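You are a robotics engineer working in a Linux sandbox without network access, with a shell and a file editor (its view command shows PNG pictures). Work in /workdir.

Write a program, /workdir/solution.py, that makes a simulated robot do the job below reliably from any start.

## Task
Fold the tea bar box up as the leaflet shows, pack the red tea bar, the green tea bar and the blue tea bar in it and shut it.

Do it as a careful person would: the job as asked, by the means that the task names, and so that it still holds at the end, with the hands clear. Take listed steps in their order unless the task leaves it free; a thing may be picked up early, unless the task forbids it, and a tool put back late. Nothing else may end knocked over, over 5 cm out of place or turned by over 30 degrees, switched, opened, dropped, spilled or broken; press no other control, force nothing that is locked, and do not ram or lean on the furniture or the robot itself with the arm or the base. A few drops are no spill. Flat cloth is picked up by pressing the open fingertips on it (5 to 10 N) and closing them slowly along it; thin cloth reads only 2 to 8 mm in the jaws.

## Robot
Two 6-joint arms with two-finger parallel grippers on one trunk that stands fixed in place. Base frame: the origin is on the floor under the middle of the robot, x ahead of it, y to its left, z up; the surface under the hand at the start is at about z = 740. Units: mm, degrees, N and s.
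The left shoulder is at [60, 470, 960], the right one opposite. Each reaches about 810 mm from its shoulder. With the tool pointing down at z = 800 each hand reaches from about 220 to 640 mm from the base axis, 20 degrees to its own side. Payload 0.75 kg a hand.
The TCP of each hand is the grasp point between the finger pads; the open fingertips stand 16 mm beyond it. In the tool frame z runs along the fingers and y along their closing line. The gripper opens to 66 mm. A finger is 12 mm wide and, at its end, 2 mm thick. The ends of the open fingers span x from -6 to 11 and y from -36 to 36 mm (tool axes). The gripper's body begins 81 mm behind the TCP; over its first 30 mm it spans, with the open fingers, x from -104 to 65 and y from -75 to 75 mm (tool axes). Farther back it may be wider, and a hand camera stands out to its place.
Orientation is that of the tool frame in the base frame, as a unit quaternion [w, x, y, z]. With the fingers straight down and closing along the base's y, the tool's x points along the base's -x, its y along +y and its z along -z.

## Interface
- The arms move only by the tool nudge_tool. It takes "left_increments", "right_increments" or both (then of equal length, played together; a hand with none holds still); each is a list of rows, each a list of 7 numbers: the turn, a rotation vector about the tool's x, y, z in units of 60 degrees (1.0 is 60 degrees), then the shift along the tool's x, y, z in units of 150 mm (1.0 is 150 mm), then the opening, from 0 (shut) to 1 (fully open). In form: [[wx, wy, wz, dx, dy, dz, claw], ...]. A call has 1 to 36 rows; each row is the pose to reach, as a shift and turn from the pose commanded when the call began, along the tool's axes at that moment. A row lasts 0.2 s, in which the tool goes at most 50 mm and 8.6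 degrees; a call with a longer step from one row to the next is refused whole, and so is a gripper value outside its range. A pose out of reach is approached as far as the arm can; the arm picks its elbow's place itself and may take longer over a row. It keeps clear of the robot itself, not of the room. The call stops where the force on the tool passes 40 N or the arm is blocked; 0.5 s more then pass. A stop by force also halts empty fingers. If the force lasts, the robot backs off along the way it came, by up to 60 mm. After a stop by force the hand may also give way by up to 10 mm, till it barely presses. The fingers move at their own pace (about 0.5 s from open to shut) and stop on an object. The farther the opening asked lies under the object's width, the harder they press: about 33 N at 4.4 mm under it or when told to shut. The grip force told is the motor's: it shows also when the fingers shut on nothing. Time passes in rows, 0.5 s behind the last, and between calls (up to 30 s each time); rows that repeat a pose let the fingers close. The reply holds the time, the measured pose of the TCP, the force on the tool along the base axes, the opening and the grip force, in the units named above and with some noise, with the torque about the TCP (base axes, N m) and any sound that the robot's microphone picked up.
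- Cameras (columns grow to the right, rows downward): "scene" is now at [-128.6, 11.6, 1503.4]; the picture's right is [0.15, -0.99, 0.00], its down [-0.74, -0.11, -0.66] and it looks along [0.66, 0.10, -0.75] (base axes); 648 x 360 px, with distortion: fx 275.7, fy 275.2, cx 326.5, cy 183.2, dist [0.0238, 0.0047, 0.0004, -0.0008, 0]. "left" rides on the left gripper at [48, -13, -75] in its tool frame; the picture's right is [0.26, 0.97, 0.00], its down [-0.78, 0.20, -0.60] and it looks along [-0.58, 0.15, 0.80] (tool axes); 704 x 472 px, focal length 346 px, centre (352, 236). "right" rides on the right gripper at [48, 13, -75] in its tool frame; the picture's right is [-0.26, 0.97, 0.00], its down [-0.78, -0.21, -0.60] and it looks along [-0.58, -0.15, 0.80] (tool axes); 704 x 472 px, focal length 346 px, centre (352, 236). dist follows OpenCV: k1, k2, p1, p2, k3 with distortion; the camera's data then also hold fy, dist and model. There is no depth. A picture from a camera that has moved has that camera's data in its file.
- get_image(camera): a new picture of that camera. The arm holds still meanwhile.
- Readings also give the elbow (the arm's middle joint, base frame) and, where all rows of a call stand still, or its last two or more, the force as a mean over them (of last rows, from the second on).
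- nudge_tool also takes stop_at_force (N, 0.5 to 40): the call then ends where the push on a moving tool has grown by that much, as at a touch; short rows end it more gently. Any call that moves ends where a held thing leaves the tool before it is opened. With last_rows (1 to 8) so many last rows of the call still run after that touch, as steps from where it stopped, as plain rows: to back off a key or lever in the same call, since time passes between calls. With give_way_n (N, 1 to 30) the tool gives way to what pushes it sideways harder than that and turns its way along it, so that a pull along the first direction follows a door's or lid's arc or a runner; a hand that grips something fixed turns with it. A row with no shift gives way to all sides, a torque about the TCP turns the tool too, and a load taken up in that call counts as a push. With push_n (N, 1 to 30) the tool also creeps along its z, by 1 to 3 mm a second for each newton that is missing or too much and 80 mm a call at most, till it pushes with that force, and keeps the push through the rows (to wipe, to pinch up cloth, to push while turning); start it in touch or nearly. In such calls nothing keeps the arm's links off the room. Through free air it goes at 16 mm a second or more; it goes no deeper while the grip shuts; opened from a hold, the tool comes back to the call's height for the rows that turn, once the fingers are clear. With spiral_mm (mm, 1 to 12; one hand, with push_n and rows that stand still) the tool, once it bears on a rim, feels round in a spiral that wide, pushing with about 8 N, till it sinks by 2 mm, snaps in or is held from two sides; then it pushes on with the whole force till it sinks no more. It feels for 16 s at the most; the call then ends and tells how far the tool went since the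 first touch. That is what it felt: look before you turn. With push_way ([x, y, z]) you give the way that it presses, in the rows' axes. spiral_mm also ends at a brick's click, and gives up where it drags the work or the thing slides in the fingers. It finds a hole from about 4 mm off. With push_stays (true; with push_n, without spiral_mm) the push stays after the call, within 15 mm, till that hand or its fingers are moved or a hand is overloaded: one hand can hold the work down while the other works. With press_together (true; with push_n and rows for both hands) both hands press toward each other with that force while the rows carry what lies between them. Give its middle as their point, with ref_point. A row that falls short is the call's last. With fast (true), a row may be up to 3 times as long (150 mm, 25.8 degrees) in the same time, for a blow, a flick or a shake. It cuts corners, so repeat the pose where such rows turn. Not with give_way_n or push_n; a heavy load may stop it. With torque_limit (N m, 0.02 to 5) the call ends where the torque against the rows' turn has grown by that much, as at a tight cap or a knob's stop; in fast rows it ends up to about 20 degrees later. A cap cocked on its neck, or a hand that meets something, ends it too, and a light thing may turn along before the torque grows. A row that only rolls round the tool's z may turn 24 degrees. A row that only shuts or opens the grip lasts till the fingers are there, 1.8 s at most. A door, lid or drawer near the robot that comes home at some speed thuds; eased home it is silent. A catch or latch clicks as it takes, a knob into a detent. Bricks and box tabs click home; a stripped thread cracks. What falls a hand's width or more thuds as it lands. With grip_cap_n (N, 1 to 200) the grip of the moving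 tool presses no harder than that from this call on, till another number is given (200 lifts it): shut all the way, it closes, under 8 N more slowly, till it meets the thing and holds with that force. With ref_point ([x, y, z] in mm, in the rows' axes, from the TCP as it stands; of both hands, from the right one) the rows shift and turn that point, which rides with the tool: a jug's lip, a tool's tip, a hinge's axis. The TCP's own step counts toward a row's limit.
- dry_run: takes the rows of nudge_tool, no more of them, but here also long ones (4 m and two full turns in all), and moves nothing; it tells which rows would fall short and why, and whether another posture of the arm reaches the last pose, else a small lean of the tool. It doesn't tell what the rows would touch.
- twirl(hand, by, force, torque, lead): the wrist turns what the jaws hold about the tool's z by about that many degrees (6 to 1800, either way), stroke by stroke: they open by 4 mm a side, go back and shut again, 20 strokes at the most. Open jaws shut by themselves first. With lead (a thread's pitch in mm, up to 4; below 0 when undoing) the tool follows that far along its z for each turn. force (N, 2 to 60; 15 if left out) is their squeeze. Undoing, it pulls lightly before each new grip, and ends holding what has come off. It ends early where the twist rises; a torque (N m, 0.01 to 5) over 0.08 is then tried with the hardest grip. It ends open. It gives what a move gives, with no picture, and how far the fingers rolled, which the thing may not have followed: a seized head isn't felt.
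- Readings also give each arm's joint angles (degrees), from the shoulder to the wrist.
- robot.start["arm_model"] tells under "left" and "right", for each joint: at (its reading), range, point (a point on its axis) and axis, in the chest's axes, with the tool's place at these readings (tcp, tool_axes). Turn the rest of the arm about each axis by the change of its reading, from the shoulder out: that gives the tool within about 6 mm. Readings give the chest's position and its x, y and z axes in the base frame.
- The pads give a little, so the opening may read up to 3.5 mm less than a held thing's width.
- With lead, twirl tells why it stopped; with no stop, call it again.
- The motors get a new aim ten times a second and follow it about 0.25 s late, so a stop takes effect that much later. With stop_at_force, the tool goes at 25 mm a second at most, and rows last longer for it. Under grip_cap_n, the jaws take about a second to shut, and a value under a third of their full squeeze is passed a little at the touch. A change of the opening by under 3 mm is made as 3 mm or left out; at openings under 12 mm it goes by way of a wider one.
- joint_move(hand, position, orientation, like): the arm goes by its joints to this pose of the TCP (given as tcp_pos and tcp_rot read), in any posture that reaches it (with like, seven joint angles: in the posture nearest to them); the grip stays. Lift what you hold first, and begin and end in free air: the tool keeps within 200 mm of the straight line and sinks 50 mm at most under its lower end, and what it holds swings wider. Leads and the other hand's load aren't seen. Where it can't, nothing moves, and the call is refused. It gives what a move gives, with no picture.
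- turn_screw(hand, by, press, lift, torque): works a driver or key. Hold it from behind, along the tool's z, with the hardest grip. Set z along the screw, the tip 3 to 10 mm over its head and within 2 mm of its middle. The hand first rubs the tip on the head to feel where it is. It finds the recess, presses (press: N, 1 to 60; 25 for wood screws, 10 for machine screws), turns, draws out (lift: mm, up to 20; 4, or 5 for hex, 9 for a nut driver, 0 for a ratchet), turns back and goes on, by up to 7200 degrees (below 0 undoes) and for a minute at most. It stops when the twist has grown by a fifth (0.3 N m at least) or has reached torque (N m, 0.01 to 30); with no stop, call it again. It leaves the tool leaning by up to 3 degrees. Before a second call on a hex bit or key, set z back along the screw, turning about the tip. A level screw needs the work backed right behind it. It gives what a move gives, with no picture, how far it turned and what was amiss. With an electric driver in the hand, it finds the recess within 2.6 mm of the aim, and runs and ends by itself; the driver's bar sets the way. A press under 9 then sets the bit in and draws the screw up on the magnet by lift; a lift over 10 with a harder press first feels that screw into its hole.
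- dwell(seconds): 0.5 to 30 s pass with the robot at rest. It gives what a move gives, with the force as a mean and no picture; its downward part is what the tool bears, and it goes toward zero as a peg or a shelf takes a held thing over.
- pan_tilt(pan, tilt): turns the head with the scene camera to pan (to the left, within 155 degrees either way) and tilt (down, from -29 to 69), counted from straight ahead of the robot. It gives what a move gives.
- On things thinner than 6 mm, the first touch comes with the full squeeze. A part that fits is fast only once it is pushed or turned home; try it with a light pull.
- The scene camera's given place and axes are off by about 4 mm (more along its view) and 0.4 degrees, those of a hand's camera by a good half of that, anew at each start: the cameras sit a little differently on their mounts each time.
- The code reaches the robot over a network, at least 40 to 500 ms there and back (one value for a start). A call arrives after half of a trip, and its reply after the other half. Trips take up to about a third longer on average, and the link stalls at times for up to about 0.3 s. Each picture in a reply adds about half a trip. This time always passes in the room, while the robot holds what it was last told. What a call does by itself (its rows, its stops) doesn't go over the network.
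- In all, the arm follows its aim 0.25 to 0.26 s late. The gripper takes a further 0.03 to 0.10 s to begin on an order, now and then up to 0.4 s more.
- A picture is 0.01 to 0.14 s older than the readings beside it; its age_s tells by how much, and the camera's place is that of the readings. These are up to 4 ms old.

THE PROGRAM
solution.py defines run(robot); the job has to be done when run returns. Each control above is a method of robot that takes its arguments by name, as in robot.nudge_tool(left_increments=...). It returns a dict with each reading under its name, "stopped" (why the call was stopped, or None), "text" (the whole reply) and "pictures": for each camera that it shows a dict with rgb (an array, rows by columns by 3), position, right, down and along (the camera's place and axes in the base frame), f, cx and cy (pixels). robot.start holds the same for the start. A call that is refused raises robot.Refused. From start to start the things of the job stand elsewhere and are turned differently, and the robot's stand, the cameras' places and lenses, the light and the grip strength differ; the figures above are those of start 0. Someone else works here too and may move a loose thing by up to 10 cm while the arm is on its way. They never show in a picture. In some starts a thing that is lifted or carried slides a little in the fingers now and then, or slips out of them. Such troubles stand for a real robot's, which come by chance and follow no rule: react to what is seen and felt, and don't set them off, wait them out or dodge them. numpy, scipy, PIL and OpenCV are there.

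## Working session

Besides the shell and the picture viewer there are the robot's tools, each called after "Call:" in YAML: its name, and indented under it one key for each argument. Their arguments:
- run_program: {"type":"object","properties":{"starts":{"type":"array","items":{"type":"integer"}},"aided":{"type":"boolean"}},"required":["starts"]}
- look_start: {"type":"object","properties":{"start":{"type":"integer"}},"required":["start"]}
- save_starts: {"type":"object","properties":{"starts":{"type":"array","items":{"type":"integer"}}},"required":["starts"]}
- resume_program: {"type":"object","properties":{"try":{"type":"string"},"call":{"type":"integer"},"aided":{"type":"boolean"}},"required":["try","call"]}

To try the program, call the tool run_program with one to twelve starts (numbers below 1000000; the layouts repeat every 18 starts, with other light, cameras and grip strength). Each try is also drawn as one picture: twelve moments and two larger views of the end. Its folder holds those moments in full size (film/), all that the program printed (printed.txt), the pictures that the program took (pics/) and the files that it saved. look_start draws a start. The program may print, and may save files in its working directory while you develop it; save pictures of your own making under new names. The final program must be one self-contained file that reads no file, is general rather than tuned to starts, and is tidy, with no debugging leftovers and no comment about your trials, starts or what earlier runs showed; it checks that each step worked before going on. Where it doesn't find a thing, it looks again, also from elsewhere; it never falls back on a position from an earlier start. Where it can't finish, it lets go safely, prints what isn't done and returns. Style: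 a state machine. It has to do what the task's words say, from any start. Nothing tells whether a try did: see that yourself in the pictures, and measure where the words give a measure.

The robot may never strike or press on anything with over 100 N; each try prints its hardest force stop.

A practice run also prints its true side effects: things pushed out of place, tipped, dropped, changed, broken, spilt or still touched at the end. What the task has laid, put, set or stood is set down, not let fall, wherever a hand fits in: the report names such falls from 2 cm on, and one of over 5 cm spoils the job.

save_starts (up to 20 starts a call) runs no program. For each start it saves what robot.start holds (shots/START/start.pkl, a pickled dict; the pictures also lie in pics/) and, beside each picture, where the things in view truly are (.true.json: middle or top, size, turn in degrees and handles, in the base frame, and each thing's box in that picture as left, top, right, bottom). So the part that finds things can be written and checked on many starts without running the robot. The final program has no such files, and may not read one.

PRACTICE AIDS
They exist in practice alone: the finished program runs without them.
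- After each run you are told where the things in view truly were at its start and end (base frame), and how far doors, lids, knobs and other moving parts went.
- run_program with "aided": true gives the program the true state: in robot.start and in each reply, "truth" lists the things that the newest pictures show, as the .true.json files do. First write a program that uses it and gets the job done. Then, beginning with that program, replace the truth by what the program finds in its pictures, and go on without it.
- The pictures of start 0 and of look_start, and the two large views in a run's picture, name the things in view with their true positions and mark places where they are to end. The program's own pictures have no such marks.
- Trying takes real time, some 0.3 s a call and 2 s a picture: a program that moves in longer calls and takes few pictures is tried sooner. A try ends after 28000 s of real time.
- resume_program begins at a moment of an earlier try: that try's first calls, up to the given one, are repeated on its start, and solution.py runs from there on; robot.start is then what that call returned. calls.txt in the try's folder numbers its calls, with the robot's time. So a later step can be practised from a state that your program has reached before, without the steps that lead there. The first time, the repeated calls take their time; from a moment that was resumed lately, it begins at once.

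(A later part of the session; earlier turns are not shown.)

```bash
cd /workdir; cat src/a_motion.py
```

```text
"""Folds the tea bar box, packs the three tea bars in it and shuts it.

The program fits a model of the box to its pictures. That tells where the box lies, how far each crease is folded
and, at the outset, by how much the arms and cameras are off. A state machine (Job) takes the box through the
leaflet's steps, looks at it after each, and repeats a step that has not worked. Lengths are in mm, angles in degrees.
"""
import re
from collections import Counter, namedtuple

import cv2
import numpy as np
from scipy.ndimage import gaussian_filter1d
from scipy.spatial.transform import Rotation

HANDS = ("left", "right")
TABLE_Z = 740.0
X, Y, Z = np.eye(3)
FULL_OPENING = 66.0
TIP = 16.0


class Trouble(Exception):
    """A step did not go as it should."""


# ------------------------------------------------------------------ poses

def vec(*v):
    return np.array(v, float)


def unit(v):
    v = np.asarray(v, float)
    return v / np.linalg.norm(v)


def sin(degrees):
    return np.sin(np.radians(degrees))


def cos(degrees):
    return np.cos(np.radians(degrees))


def heading(degrees):
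    return vec(cos(degrees), sin(degrees))


def turn(v):
    """Rotation matrix of a rotation vector given in degrees."""
    x, y, z = v
    a = (x * x + y * y + z * z) ** 0.5
    if a < 1e-10:
        return np.eye(3)
    k = np.array([[0, -z, y], [z, 0, -x], [-y, x, 0]]) / a
    return np.eye(3) + sin(a) * k + (1 - cos(a)) * k @ k


def turn_of(R):
    """Rotation vector, in degrees, of a rotation matrix."""
    return np.degrees(cv2.Rodrigues(np.ascontiguousarray(R))[0].ravel()) if np.trace(R) < 2.99 \
        else np.degrees([R[2, 1] - R[1, 2], R[0, 2] - R[2, 0], R[1, 0] - R[0, 1]]) / 2


class Pose:
    """A rigid placement."""

    def __init__(self, p=(0, 0, 0), R=None):
        self.p = np.array(p, float)
        self.R = np.eye(3) if R is None else R

    def __matmul__(self, other):
        if isinstance(other, Pose):
            return Pose(self.p + self.R @ other.p, self.R @ other.R)
        return np.asarray(other, float) @ self.R.T + self.p

    def inverse(self):
        return Pose(-self.R.T @ self.p, self.R.T)

    def shifted(self, d):
        return Pose(self.p + d, self.R)


def tool_axes(along, closing):
    """Tool orientation with the fingers along one direction and the closing line nearest to another."""
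    z = unit(along)
    y = unit(closing - z * np.dot(closing, z))
    return np.array([np.cross(y, z), y, z]).T


def lying(place, height=TABLE_Z):
    """The frame of a thing that lies flat at a place given as x, y and yaw."""
    return Pose([*place[:2], height], turn(Z * place[2]))


# ------------------------------------------------------------------ arms

Step = namedtuple("Step", "q way command opening")


class Arm:
    """Kinematics of one arm, with its calibration and its joints' sag and friction."""

    JOINTS = [0, 1, 3, 4, 5, 6]
    EASY = np.array([45, 40, 60, 0, 70, 50])  # a posture in the middle of the work
    GIVE = np.array([0.5, 0.2, 0.25, 1.2, 0.35, 0.0])  # degrees per N m

    def __init__(self, start, hand):
        self.hand = hand
        self.side = s = 1 if hand == "left" else -1
        self.range = np.array(start["arm_model"][hand]["range"])[self.JOINTS]
        self.points = np.array([[60, 470 * s, 912], [60, 470 * s, 960], [119.55, 470 * s, 1260],
                                [119.55, 470 * s, 1460], [119.55, 470 * s, 1560], [119.55, 470 * s, 1664.7]])
        self.axes = np.array([-s * Z, Y, Y, -s * Z, Y, -s * Z])
        self.tcp = vec(119.55, 470 * s, 1759.75)
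        self.offset = np.zeros(6)
        self.lag = np.zeros((2, 6))
        self.opening = FULL_OPENING
        self.push = np.zeros(3)
        self.strain = np.zeros(6)
        self.take_reading(start)
        self.lose_track()

    def lose_track(self):
        """After a stop the commanded pose is not known: this guesses it from the readings."""
        self.aim, self.way, self.adrift = self.q.copy(), np.zeros(6), True
        self.command = self.command_for(self.q, self.way, -self.force)

    def forward(self, q, jacobian=False):
        R, t = np.eye(3), np.zeros(3)
        points, axes = np.empty((6, 3)), np.empty((6, 3))
        for i in range(6):
            points[i], axes[i] = R @ self.points[i] + t, R @ self.axes[i]
            R = R @ turn(self.axes[i] * q[i])
            t = points[i] - R @ self.points[i]
        pose = Pose(R @ self.tcp + t, R)
        if jacobian:
            return pose, np.r_[np.radians(np.cross(axes, pose.p - points).T), axes.T]
        return pose

    def inverse(self, pose, near):
        """The joint angles for a pose that lie nearest to the given ones, or None if it is out of reach."""
        s, upper, fore, crook = self.side, np.hypot(59.55, 300), 300.0, np.degrees(np.arctan2(59.55, 300))
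        x, y, z = pose.p - 199.75 * pose.R[:, 2] - self.points[1]
        bend = (x * x + y * y + z * z - upper ** 2 - fore ** 2) / (2 * upper * fore)
        if abs(bend) > 0.997:
            return None
        bend = np.degrees(np.arccos(bend))
        waist = np.degrees(np.arctan2(y, x))
        lean = np.degrees(np.arctan2(np.hypot(x, y), z) - np.arctan2(fore * sin(bend), upper + fore * cos(bend)))
        M = (turn(Z * waist) @ turn(Y * (lean + bend))).T @ pose.R
        best = None
        for flip in (1, -1):
            wrist = np.degrees([-s * np.arctan2(flip * M[1, 2], flip * M[0, 2]), flip * np.arccos(np.clip(M[2, 2], -1, 1)),
                                -s * np.arctan2(flip * M[2, 1], -flip * M[2, 0])])
            q = np.r_[-s * waist, lean - crook, bend + crook, wrist]
            if (q > self.range[:, 0] + 3).all() and (q < self.range[:, 1] - 3).all():
                if best is None or abs(q - near).sum() < abs(best - near).sum():
                    best = q
        return best

    def take_reading(self, reply):
        q = np.array(reply[self.hand + "_joint angles"])[self.JOINTS]
        now, J = self.forward(q, True)
        self.q = q + J[:3].T @ np.linalg.solve(J[:3] @ J[:3].T + 4 * np.eye(3), reply[self.hand + "_tcp_pos"] - now.p)
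        self.force = np.array(reply[self.hand + "_force"])
        self.width = reply[self.hand + "_grip_width"]

    @property
    def pose(self):
        """Where the tool truly is."""
        return self.forward(self.q + self.offset)

    @property
    def target(self):
        """Where the tool is meant to be."""
        return self.forward(self.aim + self.offset)

    @property
    def miss(self):
        """From where the fingertips are meant to be to where they are."""
        return self.pose @ (TIP * Z) - self.target @ (TIP * Z)

    def expected_lag(self, q, way):
        """By how much the joints come to rest off their command after moving the given ways."""
        reach = np.hypot(*(self.forward(q).p - self.points[0])[:2]) / 550
        sag = vec(0, 1.22 * reach, 0.55, 0.05, 0.15, 0)
        band = vec(0.28, 0.76 * reach ** 0.5, 0.45, 0.15, 0.15, 0.25)
        return sag - band * way + self.lag[0] * (1 - way) / 2 + self.lag[1] * (1 + way) / 2

    def learn_lag(self, before):
        """Corrects the expected lag by what was left over after a move through free air."""
        rest = self.q - self.aim
        for j in range(6):
            if (self.q[j] - before[j]) * self.way[j] > 0.1 and abs(rest[j]) < 1.5:
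                self.lag[int(self.way[j] > 0), j] += (0.5 if j < 3 else 0.3) * rest[j]

    def command_for(self, q, way, push):
        """The pose to command so that the joints come to rest at q and the fingertips press with that push."""
        pose, J = self.forward(q, True)
        torque = (np.degrees(J[:3].T @ push) + J[3:].T @ np.cross(TIP * pose.R[:, 2], push)) / 1000
        return self.forward(q - self.expected_lag(q, way) + self.GIVE * torque + self.strain)

    def steps(self, poses, openings, pushes=None):
        """The steps that take the tool through true poses."""
        q, way, height, steps, first = self.aim, self.way.copy(), self.target.p[2], [], None
        for pose, opening, self.push in zip(poses, openings, pushes or [self.push] * len(poses)):
            new = self.inverse(pose, q + self.offset)
            if new is None or abs(new - self.offset - q).max() > 60:
                raise Trouble(f"the {self.hand} hand can't reach {np.round(pose.p)}")
            new -= self.offset
            way = np.where(abs(new - q) > 0.01, np.sign(new - q), way)
            if self.push[2] < -1 and pose.p[2] < height + 1.5:
                way = np.where(abs(new - q) > 0.03, way, 0) * [1, 0, 1, 1, 1, 1] + [0, 1, 0, 0, 0, 0]
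            q, height = new, pose.p[2]
            first = first or Step(self.aim, way, self.command_for(self.aim, way, self.push), self.opening)
            steps.append(Step(q, way, self.command_for(q, way, self.push), float(opening)))
        return [first] + steps

    def row(self, step):
        move = self.command.inverse() @ step.command
        return [*(turn_of(move.R) / 60).tolist(), *(move.p / 150).tolist(), step.opening / FULL_OPENING]


def blend(a, b, t, pivot=0 * Z):
    """The pose at the share t of the way from a to b, with the tool point `pivot` going in a straight line."""
    R = turn(turn_of(b.R @ a.R.T) * t) @ a.R
    return Pose((a @ pivot) * (1 - t) + (b @ pivot) * t - R @ pivot, R)


def between(a, b, mm, degrees, pivot=0 * Z):
    """Evenly spaced poses from a to b, without a."""
    way = max(np.linalg.norm(b @ pivot - a @ pivot), np.linalg.norm(b.p - a.p))
    n = int(max(1, np.ceil(way / mm), np.ceil(np.linalg.norm(turn_of(b.R @ a.R.T)) / degrees)))
    return [blend(a, b, k / n, pivot) for k in range(1, n + 1)]


class Mover:
    """Plays paths of true tool poses on the robot."""

    def __init__(self, robot):
        self.robot = robot
        self.reply = robot.start
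        self.clicks = 0
        self.holder = None
        self.carrying = False
        self.arms = {hand: Arm(robot.start, hand) for hand in HANDS}

    def note(self, reply):
        self.reply = reply
        self.clicks += reply["text"].count("click")
        for arm in self.arms.values():
            arm.take_reading(reply)

    def jump(self, hand, pose):
        """Goes to a pose by the joints, which also makes the commanded pose known."""
        arm = self.arms[hand]
        q = arm.inverse(pose, Arm.EASY)
        if q is None:
            raise Trouble(f"the {hand} hand can't reach {np.round(pose.p)}")
        q -= arm.offset
        way = np.where(abs(q - arm.q) > 0.3, np.sign(q - arm.q), 0)
        command = arm.forward(q - arm.expected_lag(q, way))
        x, y, z, w = Rotation.from_matrix(command.R).as_quat()
        self.note(self.robot.joint_move(hand=hand, position=command.p.tolist(), orientation=[w, x, y, z],
                                        like=np.insert(q, 2, 0).tolist()))
        arm.aim, arm.way, arm.command, arm.adrift = q, way, command, False

    def within_limits(self, steps, fast):
        """Splits the steps that are too long for one row."""
        limits = (120, 24) if fast else (47, 8.2)
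        fine = {hand: [] for hand in steps}
        last = {hand: self.arms[hand].command for hand in steps}
        for row in zip(*steps.values()):
            row = dict(zip(steps, row))
            parts = max(len(between(last[hand], step.command, *limits)) for hand, step in row.items())
            for hand, step in row.items():
                fine[hand] += [step._replace(command=blend(last[hand], step.command, k / parts))
                               for k in range(1, parts + 1)]
                last[hand] = step.command
        return fine

    def send(self, steps, **options):
        """Plays the steps of each hand, one a row; returns False if it ended because a carried thing left the jaws."""
        count = max(map(len, steps.values()))
        steps = {hand: path + path[-1:] * (count - len(path)) for hand, path in steps.items()}
        while all(steps.values()):
            steps = self.within_limits(steps, options.get("fast"))
            part = {hand: path[:36] for hand, path in steps.items()}
            rows = {hand + "_increments": [self.arms[hand].row(step) for step in part[hand]] for hand in part}
            self.note(self.robot.nudge_tool(**rows, **options))
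            for hand in part:
                arm = self.arms[hand]
                arm.aim, arm.way, arm.command, arm.opening = part[hand][-1]
            stop, played = self.reply["stopped"] or ("out of reach" in self.reply["text"] and "out of reach"), 36
            if stop:
                self.recover(stop)
                if self.carrying:
                    return False
                played = int((re.findall(r"row (\d+)", stop) or [1])[0])
            steps = {hand: path[played:] for hand, path in steps.items()}
        return True

    def recover(self, stop):
        """A stop ends the commands of both arms. After a harmless one, the hand that holds down presses again."""
        holds = {hand: arm.target for hand, arm in self.arms.items() if hand == self.holder}
        for arm in self.arms.values():
            arm.lose_track()
        if "held" not in stop:
            raise Trouble(stop)
        for hand, pose in holds.items():
            self.play(hand, [pose])

    def play(self, hand, poses, openings=None, pushes=None, free=False, **options):
        """Plays one pose a row; the hand that holds the work down braces it against the other's pushes."""
        arm, before = self.arms[hand], self.arms[hand].q
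        openings = np.broadcast_to(arm.opening if openings is None else openings, len(poses))
        steps = {hand: arm.steps(poses, openings, pushes)}
        if self.holder not in (None, hand):
            other = self.arms[self.holder]
            braces = [vec(*-0.45 * push[:2], other.push[2]) for push in pushes or [arm.push] * len(poses)]
            if any((brace != other.push).any() for brace in braces):
                steps[other.hand] = other.steps([other.target] * len(poses), [other.opening] * len(poses), braces)
        done = self.send(steps, **options)
        if free and done and not arm.adrift:
            arm.learn_lag(before)
        return done

    def settle(self, hand, within):
        """Trims a free hand onto its target, joint by joint."""
        arm = self.arms[hand]
        for _ in range(4):
            if np.linalg.norm(arm.miss) < within:
                return
            miss = arm.aim - arm.q
            way = np.where(abs(miss) > [0.06, 0.06, 0.08, 0.18, 0.18, 0.4], np.sign(miss), 0)
            self.send({hand: [Step(arm.aim, way, arm.command_for(arm.aim, way, arm.push), arm.opening)]})
            for j in np.flatnonzero(way):
                arm.lag[int(way[j] > 0), j] += 0.8 * np.clip(arm.q[j] - arm.aim[j], -0.5, 0.5)

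    def stiffen(self, hand, limit):
        """Makes up for what a load has bent the joints by, as long as the force stays under the limit."""
        arm = self.arms[hand]
        if np.linalg.norm(arm.force) < limit:
            arm.strain = arm.strain + 0.8 * np.clip(arm.aim - arm.q, -1.2, 1.2)

    def go(self, hand, *poses, mm=30, degrees=7, opening=None, **options):
        """Takes a hand through the poses on straight lines."""
        rows = [self.arms[hand].target]
        for pose in poses:
            rows += between(rows[-1], pose, mm, degrees, TIP * Z)
        return self.play(hand, rows[1:], opening, **options)
```

```bash
cd /workdir; cat src/b_things.py src/d_hands.py; cat dev/wrap.py; sed -n 330,340p src/e_job.py
```

```text
# ------------------------------------------------------------------ things

Panel = namedtuple("Panel", "parent hinge outward outline")
Contour = namedtuple("Contour", "owner points along outward")
CARD = 3.0
BAR = vec(85, 38, 18)


def mirrored(half):
    return half + [(-x, y) for x, y in half[::-1]]


def blank_panels():
    """The panels of the flat blank. x runs along the front wall, y from the front wall to the lid."""
    panels = {
        "base": Panel(None, None, None, mirrored([(86.5, -71.6), (86.5, 71.6)])),
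        "front wall": Panel("base", (0, -71.6), -Y, mirrored([(87.5, -116.6), (87.5, -71.6)])),
        "wall top": Panel("front wall", (0, -116.6), -Y, mirrored([(83.5, -123.4), (83.5, -116.6)])),
        "inner wall": Panel("wall top", (0, -123.4), -Y, mirrored(
            [(30, -165.5), (32, -168.5), (62, -168.5), (64, -165.5), (80.5, -165.5), (83.5, -123.4)])),
        "back wall": Panel("base", (0, 71.6), Y, mirrored([(86.5, 71.6), (86.5, 116.6)])),
        "lid": Panel("back wall", (0, 116.6), Y, mirrored([(82, 116.6), (82, 249.2)])),
        "flap": Panel("lid", (0, 249.2), Y, mirrored([(77.5, 249.2), (65, 286)])),
    }
    for end, s in (("near", -1), ("far", 1)):
        for name, parent, hinge, outward, outline in (
                (" side", "base", (86.5, 0), s * X, [(86.5, -68.2), (131.5, -68.2), (131.5, 68.2), (86.5, 68.2)]),
                (" front ear", end + " side", (109, -68.2), -Y,
                 [(89, -126), (120, -126), (130, -107), (130, -68.2), (89, -68.2)]),
                (" back ear", end + " side", (109, 68.2), Y,
                 [(89.6, 68.2), (130, 68.2), (130, 100), (120, 120.7), (89.6, 120.7)]),
                (" wing", "lid", (82, 183), s * X, [(82, 123.3), (89, 125), (96, 129.5), (103, 137), (111, 148),
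                                                    (119, 163), (119, 229), (82, 243)])):
            outline = [(s * x, y) for x, y in outline][::s]
            panels[end + name] = Panel(parent, (s * hinge[0], hinge[1]), outward, outline)
    return panels


PANELS = blank_panels()


def spaced(a, b, gap=6.0):
    """Points along a line, clear of its ends."""
    length = np.linalg.norm(b - a)
    return np.linspace(a, b, int(length / gap) + 2)[1:-1]


class Slabs:
    """A thing made of flat slabs, each a counterclockwise outline with a thickness and a frame."""

    def __init__(self, outlines, thickness):
        self.outlines = [np.c_[outline, np.zeros(len(outline))] for outline in outlines]
        self.thickness = thickness
        rim = [(k, point, unit(b - a)) for k, outline in enumerate(self.outlines)
               for a, b in zip(outline, np.roll(outline, -1, 0)) for point in spaced(a, b)]
        self.owner, self.points, self.along = map(np.array, zip(*rim))

    def contour(self, frames, eye):
        """The points of the slabs' edges that bound each slab as seen from the eye."""
        eyes = np.array([frame.inverse() @ eye for frame in frames])[self.owner]
        outward = np.cross(self.along, Z)
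        facing = ((eyes - self.points) * outward).sum(1) > 0
        parts = []
        for seen, z, way in ((eyes[:, 2] > self.thickness, self.thickness, Z), (eyes[:, 2] < 0, 0, -Z)):
            edge = seen != facing
            parts.append((self.owner[edge], self.points[edge] + z * Z, self.along[edge], outward[edge] + way))
        return Contour(*map(np.concatenate, zip(*parts)))

    def polygons(self, frames):
        """Polygons that together cover the slabs from any side."""
        for frame, outline in zip(frames, self.outlines):
            low, high = frame @ outline, frame @ (outline + self.thickness * Z)
            yield low
            yield high
            yield from np.stack([low, high, np.roll(high, 1, 0), np.roll(low, 1, 0)], 1)


class Box:
    """Where the box lies and how far each crease is folded."""

    shape = Slabs([panel.outline for panel in PANELS.values()], CARD)
    colour = "card"

    def __init__(self, place, angles=None):
        self.place = np.array(place, float)
        self.angles = dict(angles or dict.fromkeys(list(PANELS)[1:], 0.0))

    @property
    def pose(self):
        return lying(self.place)

    def panel_poses(self, angles=None):
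        """For each panel, what takes points of the flat blank to where the panel has them."""
        poses = {"base": self.pose}
        for name, angle in {**self.angles, **(angles or {})}.items():
            panel = PANELS[name]
            poses[name] = poses[panel.parent]
            if angle:
                R, hinge = turn(vec(panel.outward[1], -panel.outward[0], 0) * angle), vec(*panel.hinge, CARD / 2)
                poses[name] = poses[name] @ Pose(hinge - R @ hinge, R)
        return poses

    def frames(self):
        return list(self.panel_poses().values())

    def profile(self, names, angles, y, depth=0.0):
        """Where a line of the blank lies, out from and above the first of a run of creases, at those angles."""
        point = self.panel_poses(dict(zip(names, angles)))[names[-1]] @ vec(0, y, depth)
        return (self.crease(names[0]).inverse() @ point)[[0, 2]]

    def crease(self, name, along=0.0):
        """The frame of a crease: x out along the unfolded panel, y along the crease, z to the inner face."""
        panel = PANELS[name]
        R = np.array([panel.outward, np.cross(Z, panel.outward), Z]).T
        return self.panel_poses()[panel.parent] @ Pose(vec(*panel.hinge, 0) + R[:, 1] * along, R)


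class Bar:
    """A tea bar that lies flat; x runs along it."""

    shape = Slabs([mirrored([(BAR[0] / 2, -BAR[1] / 2), (BAR[0] / 2, BAR[1] / 2)])], BAR[2])

    def __init__(self, colour, place, floor=TABLE_Z):
        self.colour, self.place, self.floor = colour, np.array(place, float), floor

    @property
    def pose(self):
        return lying(self.place, self.floor)

    @property
    def corners(self):
        return self.pose @ self.shape.outlines[0]

    def frames(self):
        return [self.pose]


class Fingers:
    """The ends of a hand's fully open fingers, as its own camera sees them."""

    colour = "dark"
    EDGES = (((7.95, 35.65, 16), (12.1, 44.05, -4), (1, 1, 0)),
             ((-1.75, 33, 16), (7.95, 33, 16), (0, -1, 1)),
             ((-1.75, 33, 16), (-8.9, 34.95, -4), (-1, -1, 0)))

    def __init__(self, view):
        self.view = view
        self.shape = self

    def frames(self):
        return [self.view.tool]

    @staticmethod
    def contour(frames, eye):
        edge = []
        for s in (1, -1):
            for a, b, outward in Fingers.EDGES:
                a, b, outward = np.array([a, b, outward]) * [1, s, 1]
                edge += [(0, point, unit(b - a), outward) for point in spaced(a, b, 2.0)]
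        return Contour(*map(np.array, zip(*edge)))

    @staticmethod
    def polygons(frames):
        return []


# ------------------------------------------------------------------ moves

PLATFORM = vec(165, 850)  # x and z of the front edge of the robot's own platform
BODY = np.array([(x, y, -77) for x in (-32, 27) for y in (-75, 75)]
                + [(-104, y, -95) for y in (-26, 26)] + [(65, y, -66) for y in (-26, 26)], float)
PAD_X, PAD_HALF_WIDTH = 2.5, 6.0


def leaning(closing, x=0.0, y=0.0):
    """Tool orientation with the hand leaning toward +x and +y by those angles."""
    return tool_axes(-vec(sin(x) / cos(x), sin(y) / cos(y), 1), closing)


def fingertip(point, normal, axes, opening=0.0, finger=0):
    """The tool pose in which one fingertip (+1 or -1) or both (0) rest on a plane at a point."""
    middle = vec(PAD_X, finger * (opening / 2 + 1), TIP)
    half = vec(PAD_HALF_WIDTH, 1 if finger else opening / 2 + 2, 0)
    return Pose(point + normal * (abs(normal @ axes) @ half) - axes @ middle, axes)


class Across:
    """Tool poses that close across a crease, given by where a pad's end is, out from the crease and above it."""

    def __init__(self, frame, closing):
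        self.frame = frame
        self.out = frame.R[:, 0]
        self.sense = 1 if self.out @ closing < 0 else -1

    def __call__(self, point, tilt, opening=0.0, outer=False, lean=0.0):
        """A tilt above 0 leans the hand in over the crease, a lean above 0 along it to the robot's left."""
        R = turn(-X * lean * np.sign(self.frame.R[1, 1])) @ tool_axes([sin(tilt), 0, -cos(tilt)], -self.sense * X)
        pad = vec(PAD_X, self.sense * opening / (-2 if outer else 2), TIP)
        return self.frame @ Pose(vec(point[0], 0, point[1] + PAD_HALF_WIDTH * abs(sin(lean))) - R @ pad, R)

    def towards(self, angle):
        """The direction of a panel that is folded by that angle."""
        return cos(angle) * self.out + sin(angle) * self.frame.R[:, 2]


class Hands(Mover):
    """The moves that the job's steps are made of."""

    def __init__(self, robot):
        super().__init__(robot)
        self.clutter = np.zeros(PLAN.shape[:2], np.uint8)

    def awkwardness(self, hand, pose):
        """What speaks against a pose; infinite if the arm can't well take it or the hand has no room there."""
        q = self.arms[hand].inverse(pose, Arm.EASY)
        body = pose @ BODY
        gap = np.linalg.norm(np.maximum(body[:, [0, 2]] - PLATFORM, 0), axis=1).min()
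        if q is None or q[2] < 30 or q[4] < 14 or abs(q[5]) > 160 or gap < 18 or body[:, 2].min() < TABLE_Z + 22:
            return np.inf
        cells = (body[None, :, :2] - PLAN[0, 0, :2])[..., ::-1] / PLAN_STEP
        return abs(q[5] - Arm.EASY[5]) / 20 + 2 * max(0, 46 - q[2]) + 10 * sample(self.clutter, cells).sum()

    def route(self, hand, *poses):
        """Rows through free air: the fingertips go straight, and the hand turns as its joints do."""
        arm = self.arms[hand]
        rows, q = [arm.target], arm.aim + arm.offset
        for pose in poses:
            new, tips = arm.inverse(pose, Arm.EASY), (rows[-1] @ (TIP * Z), pose @ (TIP * Z))
            if new is None:
                raise Trouble(f"the {hand} hand can't reach {np.round(pose.p)}")
            count = int(max(np.linalg.norm(tips[1] - tips[0]) / 50, abs(new - q).max() / 15)) + 1
            for t in np.arange(1, count + 1) / count:
                straight = arm.forward(q + (new - q) * t)
                row = straight.shifted(tips[0] + (tips[1] - tips[0]) * t - straight @ (TIP * Z))
                rows.append(straight if arm.inverse(row, q) is None else row)
            rows.append(pose)
            q = new
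        return rows[1:]

    def anchor(self, hand):
        """In free air, makes the commanded pose known again after a stop."""
        if self.arms[hand].adrift:
            self.jump(hand, self.arms[hand].target)

    def travel(self, hand, *poses, opening=None):
        self.anchor(hand)
        self.play(hand, self.route(hand, *poses), opening, free=True, fast=True)

    def approach(self, hand, pose, opening, back=60 * Z, via=(), within=2.0):
        """Comes to a pose from where `back` points, and trims the hand onto it."""
        self.anchor(hand)
        above, near = pose.shifted(back), pose.shifted(6 * unit(back))
        rows = self.route(hand, *via, above) + between(above, near, 25, 8) + between(near, pose, 4, 8)
        self.play(hand, rows, opening, free=True, fast=True)
        if np.linalg.norm(self.arms[hand].miss) > 12:
            raise Trouble(f"the {hand} hand met something on its way")
        self.settle(hand, within)

    def press(self, hand, pose, force, opening, above=60, via=()):
        """Sets the fingertips down and keeps them pressing."""
        arm = self.arms[hand]
        self.approach(hand, pose.shifted(5 * Z), opening, above * Z, via, 3)
        self.play(hand, [pose.shifted(z * Z) for z in (2.5, 0, -2, -1, 0)],
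                  pushes=[-share * force * Z for share in (0, 0, 0, 0.4, 0.8)])
        for _ in range(3):
            missing = force - arm.force[2]
            if abs(arm.miss[2]) > 6:
                raise Trouble(f"the {hand} hand did not touch down where it should")
            if abs(missing) < 3.5:
                break
            arm.push = arm.push - np.clip(0.8 * missing, -0.3 * force, 0.5 * force) * Z
            self.go(hand, pose)

    def lift(self, hand, height=75):
        """Stops pressing and takes the fingertips straight up to that height over the table."""
        arm = self.arms[hand]
        arm.push, arm.strain = np.zeros(3), np.zeros(6)
        if hand == self.holder:
            self.holder = None
        rise = TABLE_Z + height - (arm.target @ (TIP * Z))[2]
        if rise > 4:
            self.go(hand, arm.target.shifted(2 * Z), arm.target.shifted(rise * Z))

    def insist(self, hand, within, limit):
        """Works against a load till the hand is on its target or the force has reached the limit."""
        arm = self.arms[hand]
        for _ in range(3):
            if np.linalg.norm(arm.miss) < within or np.linalg.norm(arm.force) > limit:
                break
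            self.stiffen(hand, limit)
            self.play(hand, [arm.target])

    def follow(self, hand, poses, openings, chunk=3, within=2.5, limit=24):
        """Follows a path against a load, a few poses at a time."""
        openings = np.broadcast_to(openings, len(poses))
        for k in range(0, len(poses), chunk):
            self.play(hand, poses[k:k + chunk], openings[k:k + chunk])
            self.insist(hand, within, limit)
        self.arms[hand].strain = np.zeros(6)

    def drag_path(self, hand, thing, spots, goal, opening):
        """The easiest path on which both fingertips rest on one of the spots of a thing till it is at the goal, or None."""
        move = goal - thing.place
        frames = [lying(p) for p in np.linspace(thing.place, goal, int(np.hypot(*move[:2]) / 18 + abs(move[2]) / 4) + 3)]
        touches = [(abs(lean) / 2 + 20 * rank, fingertip(spot, Z, turn(Z * yaw) @ leaning(Y, lean), opening))
                   for rank, spot in enumerate(spots) for yaw in range(0, 360, 30)
                   for lean in (-44, -37, -28, -15, 0, 15, 28, 37)]
        costs = [cost + sum(self.awkwardness(hand, frame @ touch) for frame in (frames[0], frames[-1]))
                 for cost, touch in touches]
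        return [frame @ touches[np.argmin(costs)][1] for frame in frames] if min(costs) < np.inf else None

    def drag(self, paths, opening, force):
        """Presses the hands down at the start of their paths and slides what lies under them along."""
        steps = {}
        for hand, path in paths.items():
            if path is None:
                raise Trouble(f"the {hand} hand can't get at the thing")
            self.press(hand, path[0], force, opening)
        for hand, path in paths.items():
            arm, way = self.arms[hand], path[-1].p - path[0].p
            friction = 0.25 * force * way / max(np.linalg.norm(way), 20)
            steps[hand] = arm.steps(path[1:], [opening] * len(path), [arm.push + friction] * len(path))
        self.send(steps)
        for hand in paths:
            self.insist(hand, 4, 25)
        for hand in paths:
            self.lift(hand, 90)

    def lever(self, hand, across, length, top, force, tilt, opening, via=()):
        """Pushes a pad against the edge of a low panel, lifts the panel by that friction up to the angle `top` and
        lets it down again. Returns whether the pad has stayed on the edge."""
        arm, out = self.arms[hand], across.out

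        def at(angle, clear=0.0):
            return across(length * heading(angle) + [clear, 2 * sin(-tilt)], tilt, opening, outer=True)

        def caught(angle):
            return arm.force @ across.towards(angle) > 0.3 * force

        self.press(hand, at(0, 6), 14, opening, 15 if np.linalg.norm(arm.target.p - at(0).p) < 70 else 60, via)
        down, push = arm.push, 1.2 * force
        self.play(hand, [at(0, 4), at(0, 2)] + [at(0)] * 4,
                  pushes=[weight * down - share * push * out
                          for weight, share in zip((1, 1, 1, 1, 0.7, 0.45), (0.4, 0.8, 1, 1, 1, 1))])
        if caught(0):
            push += 1.2 * np.clip(force - arm.force @ out, -4, 8)
            angles = np.linspace(0, top, int(top / 8) + 2)[1:]
            self.play(hand, [at(0)] + [at(a) for a in angles],
                      pushes=[-push * out] + [-push * cos(a) * out - Z * max(0, force * sin(a) - 5) for a in angles])
        arm.push = np.zeros(3)
        if caught(top):
            self.play(hand, [at(top), at(top - 8, 7), at(top - 18, 10), at(18, 10)])
            return True
        over = at(90, (arm.pose.p - at(90).p) @ out).shifted(10 * Z)
        self.play(hand, [over, over, at(90, length + 6).shifted(10 * Z)])
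        return False

# ---------------- development wrapper: logging only
import pickle, sys, traceback
from scipy.optimize import least_squares
np.set_printoptions(precision=1, suppress=True, linewidth=200)
LOG=open('log.txt','w'); JQ=open('jq.txt','w')
def log(*a): print(*a,file=LOG,flush=True)
NM={'left side':'near side','right side':'far side','left front ear':'near front ear','right front ear':'far front ear','left back ear':'near back ear','right back ear':'far back ear','left lid wing':'near wing','right lid wing':'far wing','lid flap':'flap'}
def short(k): return ''.join(w[0] for w in k.split()).upper()+('g' if 'wing' in k else '')
def truth(r): return {NM.get(n,n):t for t in r.get('truth',[]) for n in [t['name'].replace('tea bar box ','')]}
def true_place(T):
    K=[k for k in ('near side','far side','front wall','back wall') if k in T]; b=T['tea bar box']; c=np.array(b['centre'],float)
    A=np.array([(0,0)]+[PANELS[k].hinge for k in K],float); B=np.array([c[:2]]+[T[k]['pivot'][:2] for k in K])
    return least_squares(lambda x:np.r_[((A@turn(Z*x[2])[:2,:2].T+x[:2])-B).ravel(),x[2]-b['yaw']],[c[0],c[1],b['yaw']]).x
def iv(v): return '('+','.join(f'{x:.0f}' if abs(x)>=.5 else '0' for x in v)+')'
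RANGE=[[-175.0, 175.0], [-104.0, 70.0], [0.0, 0.0], [2.0, 178.0], [-175.0, 175.0], [-105.0, 126.0], [-175.0, 175.0]]
class Counted:
    def __init__(s,robot):
        s.r=robot; s.n=0; s.Refused=robot.Refused; s.start=dict(robot.start); s.start.setdefault('arm_model',{h:{'range':RANGE} for h in HANDS}); s.last=s.start; s.scene=s.start
        if STATE:
            d=pickle.loads(STATE); s.start={**d['reading'],**s.start,'pictures':dict.fromkeys(('scene',*HANDS),dict(position=[0,0,0],right=X,down=Y,along=Z))}; s.last=s.scene=s.start
    def __getattr__(s,k):
        def f(**a):
            s.n+=1; t=s.last.get('time',0); s.last=getattr(s.r,k)(**a); s.last.setdefault('time',t)
            if a.get('camera')=='scene': s.scene=s.last
            return s.last
        return f
J=[None]; LAST={}; SEEN=[]
def where():
    f=sys._getframe(2); out=[]
    while f:
        n=f.f_code.co_name
        if n not in('play','go','send','w_send','report','run','w_state','<module>','w_inspect') and f.f_globals is globals(): out.append(n)
        f=f.f_back
    return '/'.join(out[:3][::-1])
def changes(r):
    T=truth(r); s=''
    for k in PANELS:
        if k in T and abs(T[k]['now']-LAST.get(k,0))>=1.5: LAST[k]=T[k]['now']; s+=f" {short(k)}={LAST[k]:.0f}"
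    if 'tea bar box' in T:
        b=T['tea bar box']; p=vec(*b['centre'],b['yaw'],b['tilt'] or 0)
        if abs(p-LAST.get('box',0)).max()>=2: LAST['box']=p; s+=' box'+iv(p)
    for t in r.get('truth',[]):
        if t['name']=='tea bar':
            p=vec(*t['centre'],t['yaw'],t['tilt'] or 0)
            if not any(abs(p-o).max()<3 for o in LAST.setdefault('bars',[])): LAST['bars'].append(p); s+=' bar'+iv(p)
    return s
_send=Mover.send
def w_send(self,steps,**o):
    n=self.robot.n; q0={h:self.arms[h].q.copy() for h in steps}
    try: return _send(self,steps,**o)
    finally: report(self,steps,q0)
def report(self,steps,q0):
    job=J[0]; r=self.reply; s=''; stop=r['stopped']
    inv=job.box.pose.inverse() if job.box else Pose()
    for h,a in self.arms.items():
        if h in steps or 'lever' in where(): s+=f" {h[0].upper()}{iv(inv@(a.pose@(TIP*Z)))} e{iv(inv.R@a.miss)} F{iv(inv.R@a.force)} w{a.width:.0f}"
    if 'settle' in where() or where().endswith('approach'):
        for h in steps: a=self.arms[h]; print('JQ',self.robot.n,h,where().endswith('settle'),*np.round(np.r_[a.q-a.aim,a.q-q0[h],a.way,a.lag.ravel(),a.q],3),file=JQ,flush=True)
    extra=[l for l in r['text'].split('\n') if any(k in l for k in('sound','short','hear','click','slip'))]
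    log(f"{r['time']:.0f} #{self.robot.n} {where()}{s} |{changes(r)}",f'STOP {stop[:90]}' if stop else '',*extra)
Mover.send=w_send
_rec=Mover.recover
def w_rec(self,stop):
    log('  REC',stop[:150]); return _rec(self,stop)
Mover.recover=w_rec
def compare(box,tag):
    r=J[0].robot.scene; T=truth(r); s=''
    if 'tea bar box' in T: s+=' err'+str(box.place-true_place(T))
    for k,v in box.angles.items():
        t=T[k]['now'] if k in T else None
        if abs(v)>2 or t and abs(t)>2: s+=f" {short(k)}={v:.0f}"+(f"/{t:.0f}" if t is not None else '')
    log(f"{J[0].robot.last['time']:.0f} #{J[0].robot.n} SEE {tag} {box.place}{s}")
_inspect=Eyes.inspect
def w_inspect(self,box,folds=(),hands=()):
    before=(box.place.copy(),dict(box.angles)); n=self.robot.n
    try: views=_inspect(self,box,folds,hands)
    finally: compare(box,where())
    T=truth(self.robot.scene)
    SEEN.append(dict(n=n,before=before,after=(box.place.copy(),dict(box.angles)),folds=list(folds),truth=self.robot.scene.get('truth'),views=[(name,v.pose.p,v.pose.R,v.focal,v.centre,v.distortion,v.camera.tint) for name,v in zip(('scene',*hands),views)]))
    pickle.dump(SEEN,open('seen.pkl','wb'))
    if HELP:
        for k in box.angles:
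            t=T[k]['now'] if k in T else LAST.get(k,0)
            if abs(box.angles[k]-t)>6: log('  OVERRIDE',k,round(box.angles[k]),round(t)); box.angles[k]=t
    return views
Eyes.inspect=w_inspect
_cal=Eyes.calibrate
def w_cal(self,box,views):
    try: _cal(self,box,views)
    finally:
        compare(box,'calibrate'); blank=Box(box.place)
        for h,c in self.cameras.items():
            m=[abs(misses([v.trace(blank,5)])) for v in views if v.camera is c]
            log('  CAL',h,c.arm.offset if c.arm else '',c.mount,[(int((x<1.5).sum()),len(x),round(float(np.mean(np.minimum(x,2))),2)) for x in m if len(x)])
Eyes.calibrate=w_cal
_fb=Eyes.find_bar
def w_fb(self,colour,views):
    bar=_fb(self,colour,views); B=[t for t in self.robot.last.get('truth',[]) if t['name']=='tea bar']; s=''
    if bar and B:
        t=min(B,key=lambda t:np.hypot(*(bar.place[:2]-t['centre'][:2]))); e=bar.place-[*t['centre'][:2],t['yaw']]; e[2]=(e[2]+90)%180-90; s='err'+iv(e)
    log(f'  BAR {colour}',bar and iv(bar.place),bar and 'in box '+iv(J[0].box.pose.inverse()@bar.pose.p),s); return bar
Eyes.find_bar=w_fb
_print=print
def print(*a,**k):
    _print(*a,**k)
    if 'file' not in k: _print('!!',*a,file=LOG,flush=True)
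class Stop(Exception): pass
ARM=('adrift','lag','way','opening','push','strain','aim','offset')
def wrap_state(name):
    f=getattr(Job,name)
    def w_state(s):
        log(f"{s.robot.last['time']:.0f} #{s.robot.n} STATE {name}")
        if s.box: pickle.dump(dict(state=name,holder=s.hands.holder,n=s.robot.n,arms={h:({k:getattr(a,k) for k in ARM},a.command.p,a.command.R) for h,a in s.arms.items()},reading={k:v for k,v in s.hands.reply.items() if k not in('pictures','truth')},cams={k:(c.mount,c.tint,c.seat and (c.seat.p,c.seat.R)) for k,c in s.eyes.cameras.items()},box=(s.box.place,s.box.angles),clutter=np.packbits(s.hands.clutter),job={k:v for k,v in s.__dict__.items() if k not in('robot','hands','arms','eyes','box')}),open(f'state{s.robot.n}.pkl','wb'))
        if name==STOP or s.failures[name]>=MAXFAIL: raise Stop
        return f(s)
    setattr(Job,name,w_state)
for _n in('survey','clear_table','place_blank','sides','front_ears','back_ears','front_wall','wings','flap','back_wall','pack','shut'): wrap_state(_n)
def run(robot):
    s=J[0]=Job(Counted(robot)); state='survey'
    if STATE:
        d=pickle.loads(STATE); state=d['state']; s.robot.n=d['n']; s.hands.holder=d['holder']; s.box=Box(*d['box']); s.__dict__.update(d['job'])
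        s.hands.clutter=np.unpackbits(d['clutter'])[:s.hands.clutter.size].reshape(s.hands.clutter.shape)
        for h,(a,p,R) in d['arms'].items(): s.arms[h].__dict__.update(a,command=Pose(p,R))
        for k,(m,t,e) in d['cams'].items(): c=s.eyes.cameras[k]; c.mount,c.tint,c.seat=m,t,e and Pose(*e)
    try: s.run(state)
    except Stop: pass
    except Exception: log('!! CRASH',traceback.format_exc())
    log(f"{s.robot.last['time']:.0f} #{s.robot.n} END")
    compare(s.box,'end') if s.box and s.eyes.look('scene') else 0
            return np.degrees(np.arctan2(up - CARD / 2, out) + CARD / 2 / length) % 360

        if first > 24:
            hands.approach("left", behind(first, 10), opening(first), via=via)
        else:
            hands.go("left", behind(first, 9), behind(first, 6), mm=10)
        aim = min(final, 128)
        angles = np.linspace(first, aim, int((aim - first) / 11) + 2)
        hands.play("left", [behind(a) for a in (first, *angles)], [opening(a) for a in (first, first, *angles[:-1])],
                   [push(a) for a in (first, *angles)])
        for force in (6, 12, 17, 21, 24, 24, 24):
```

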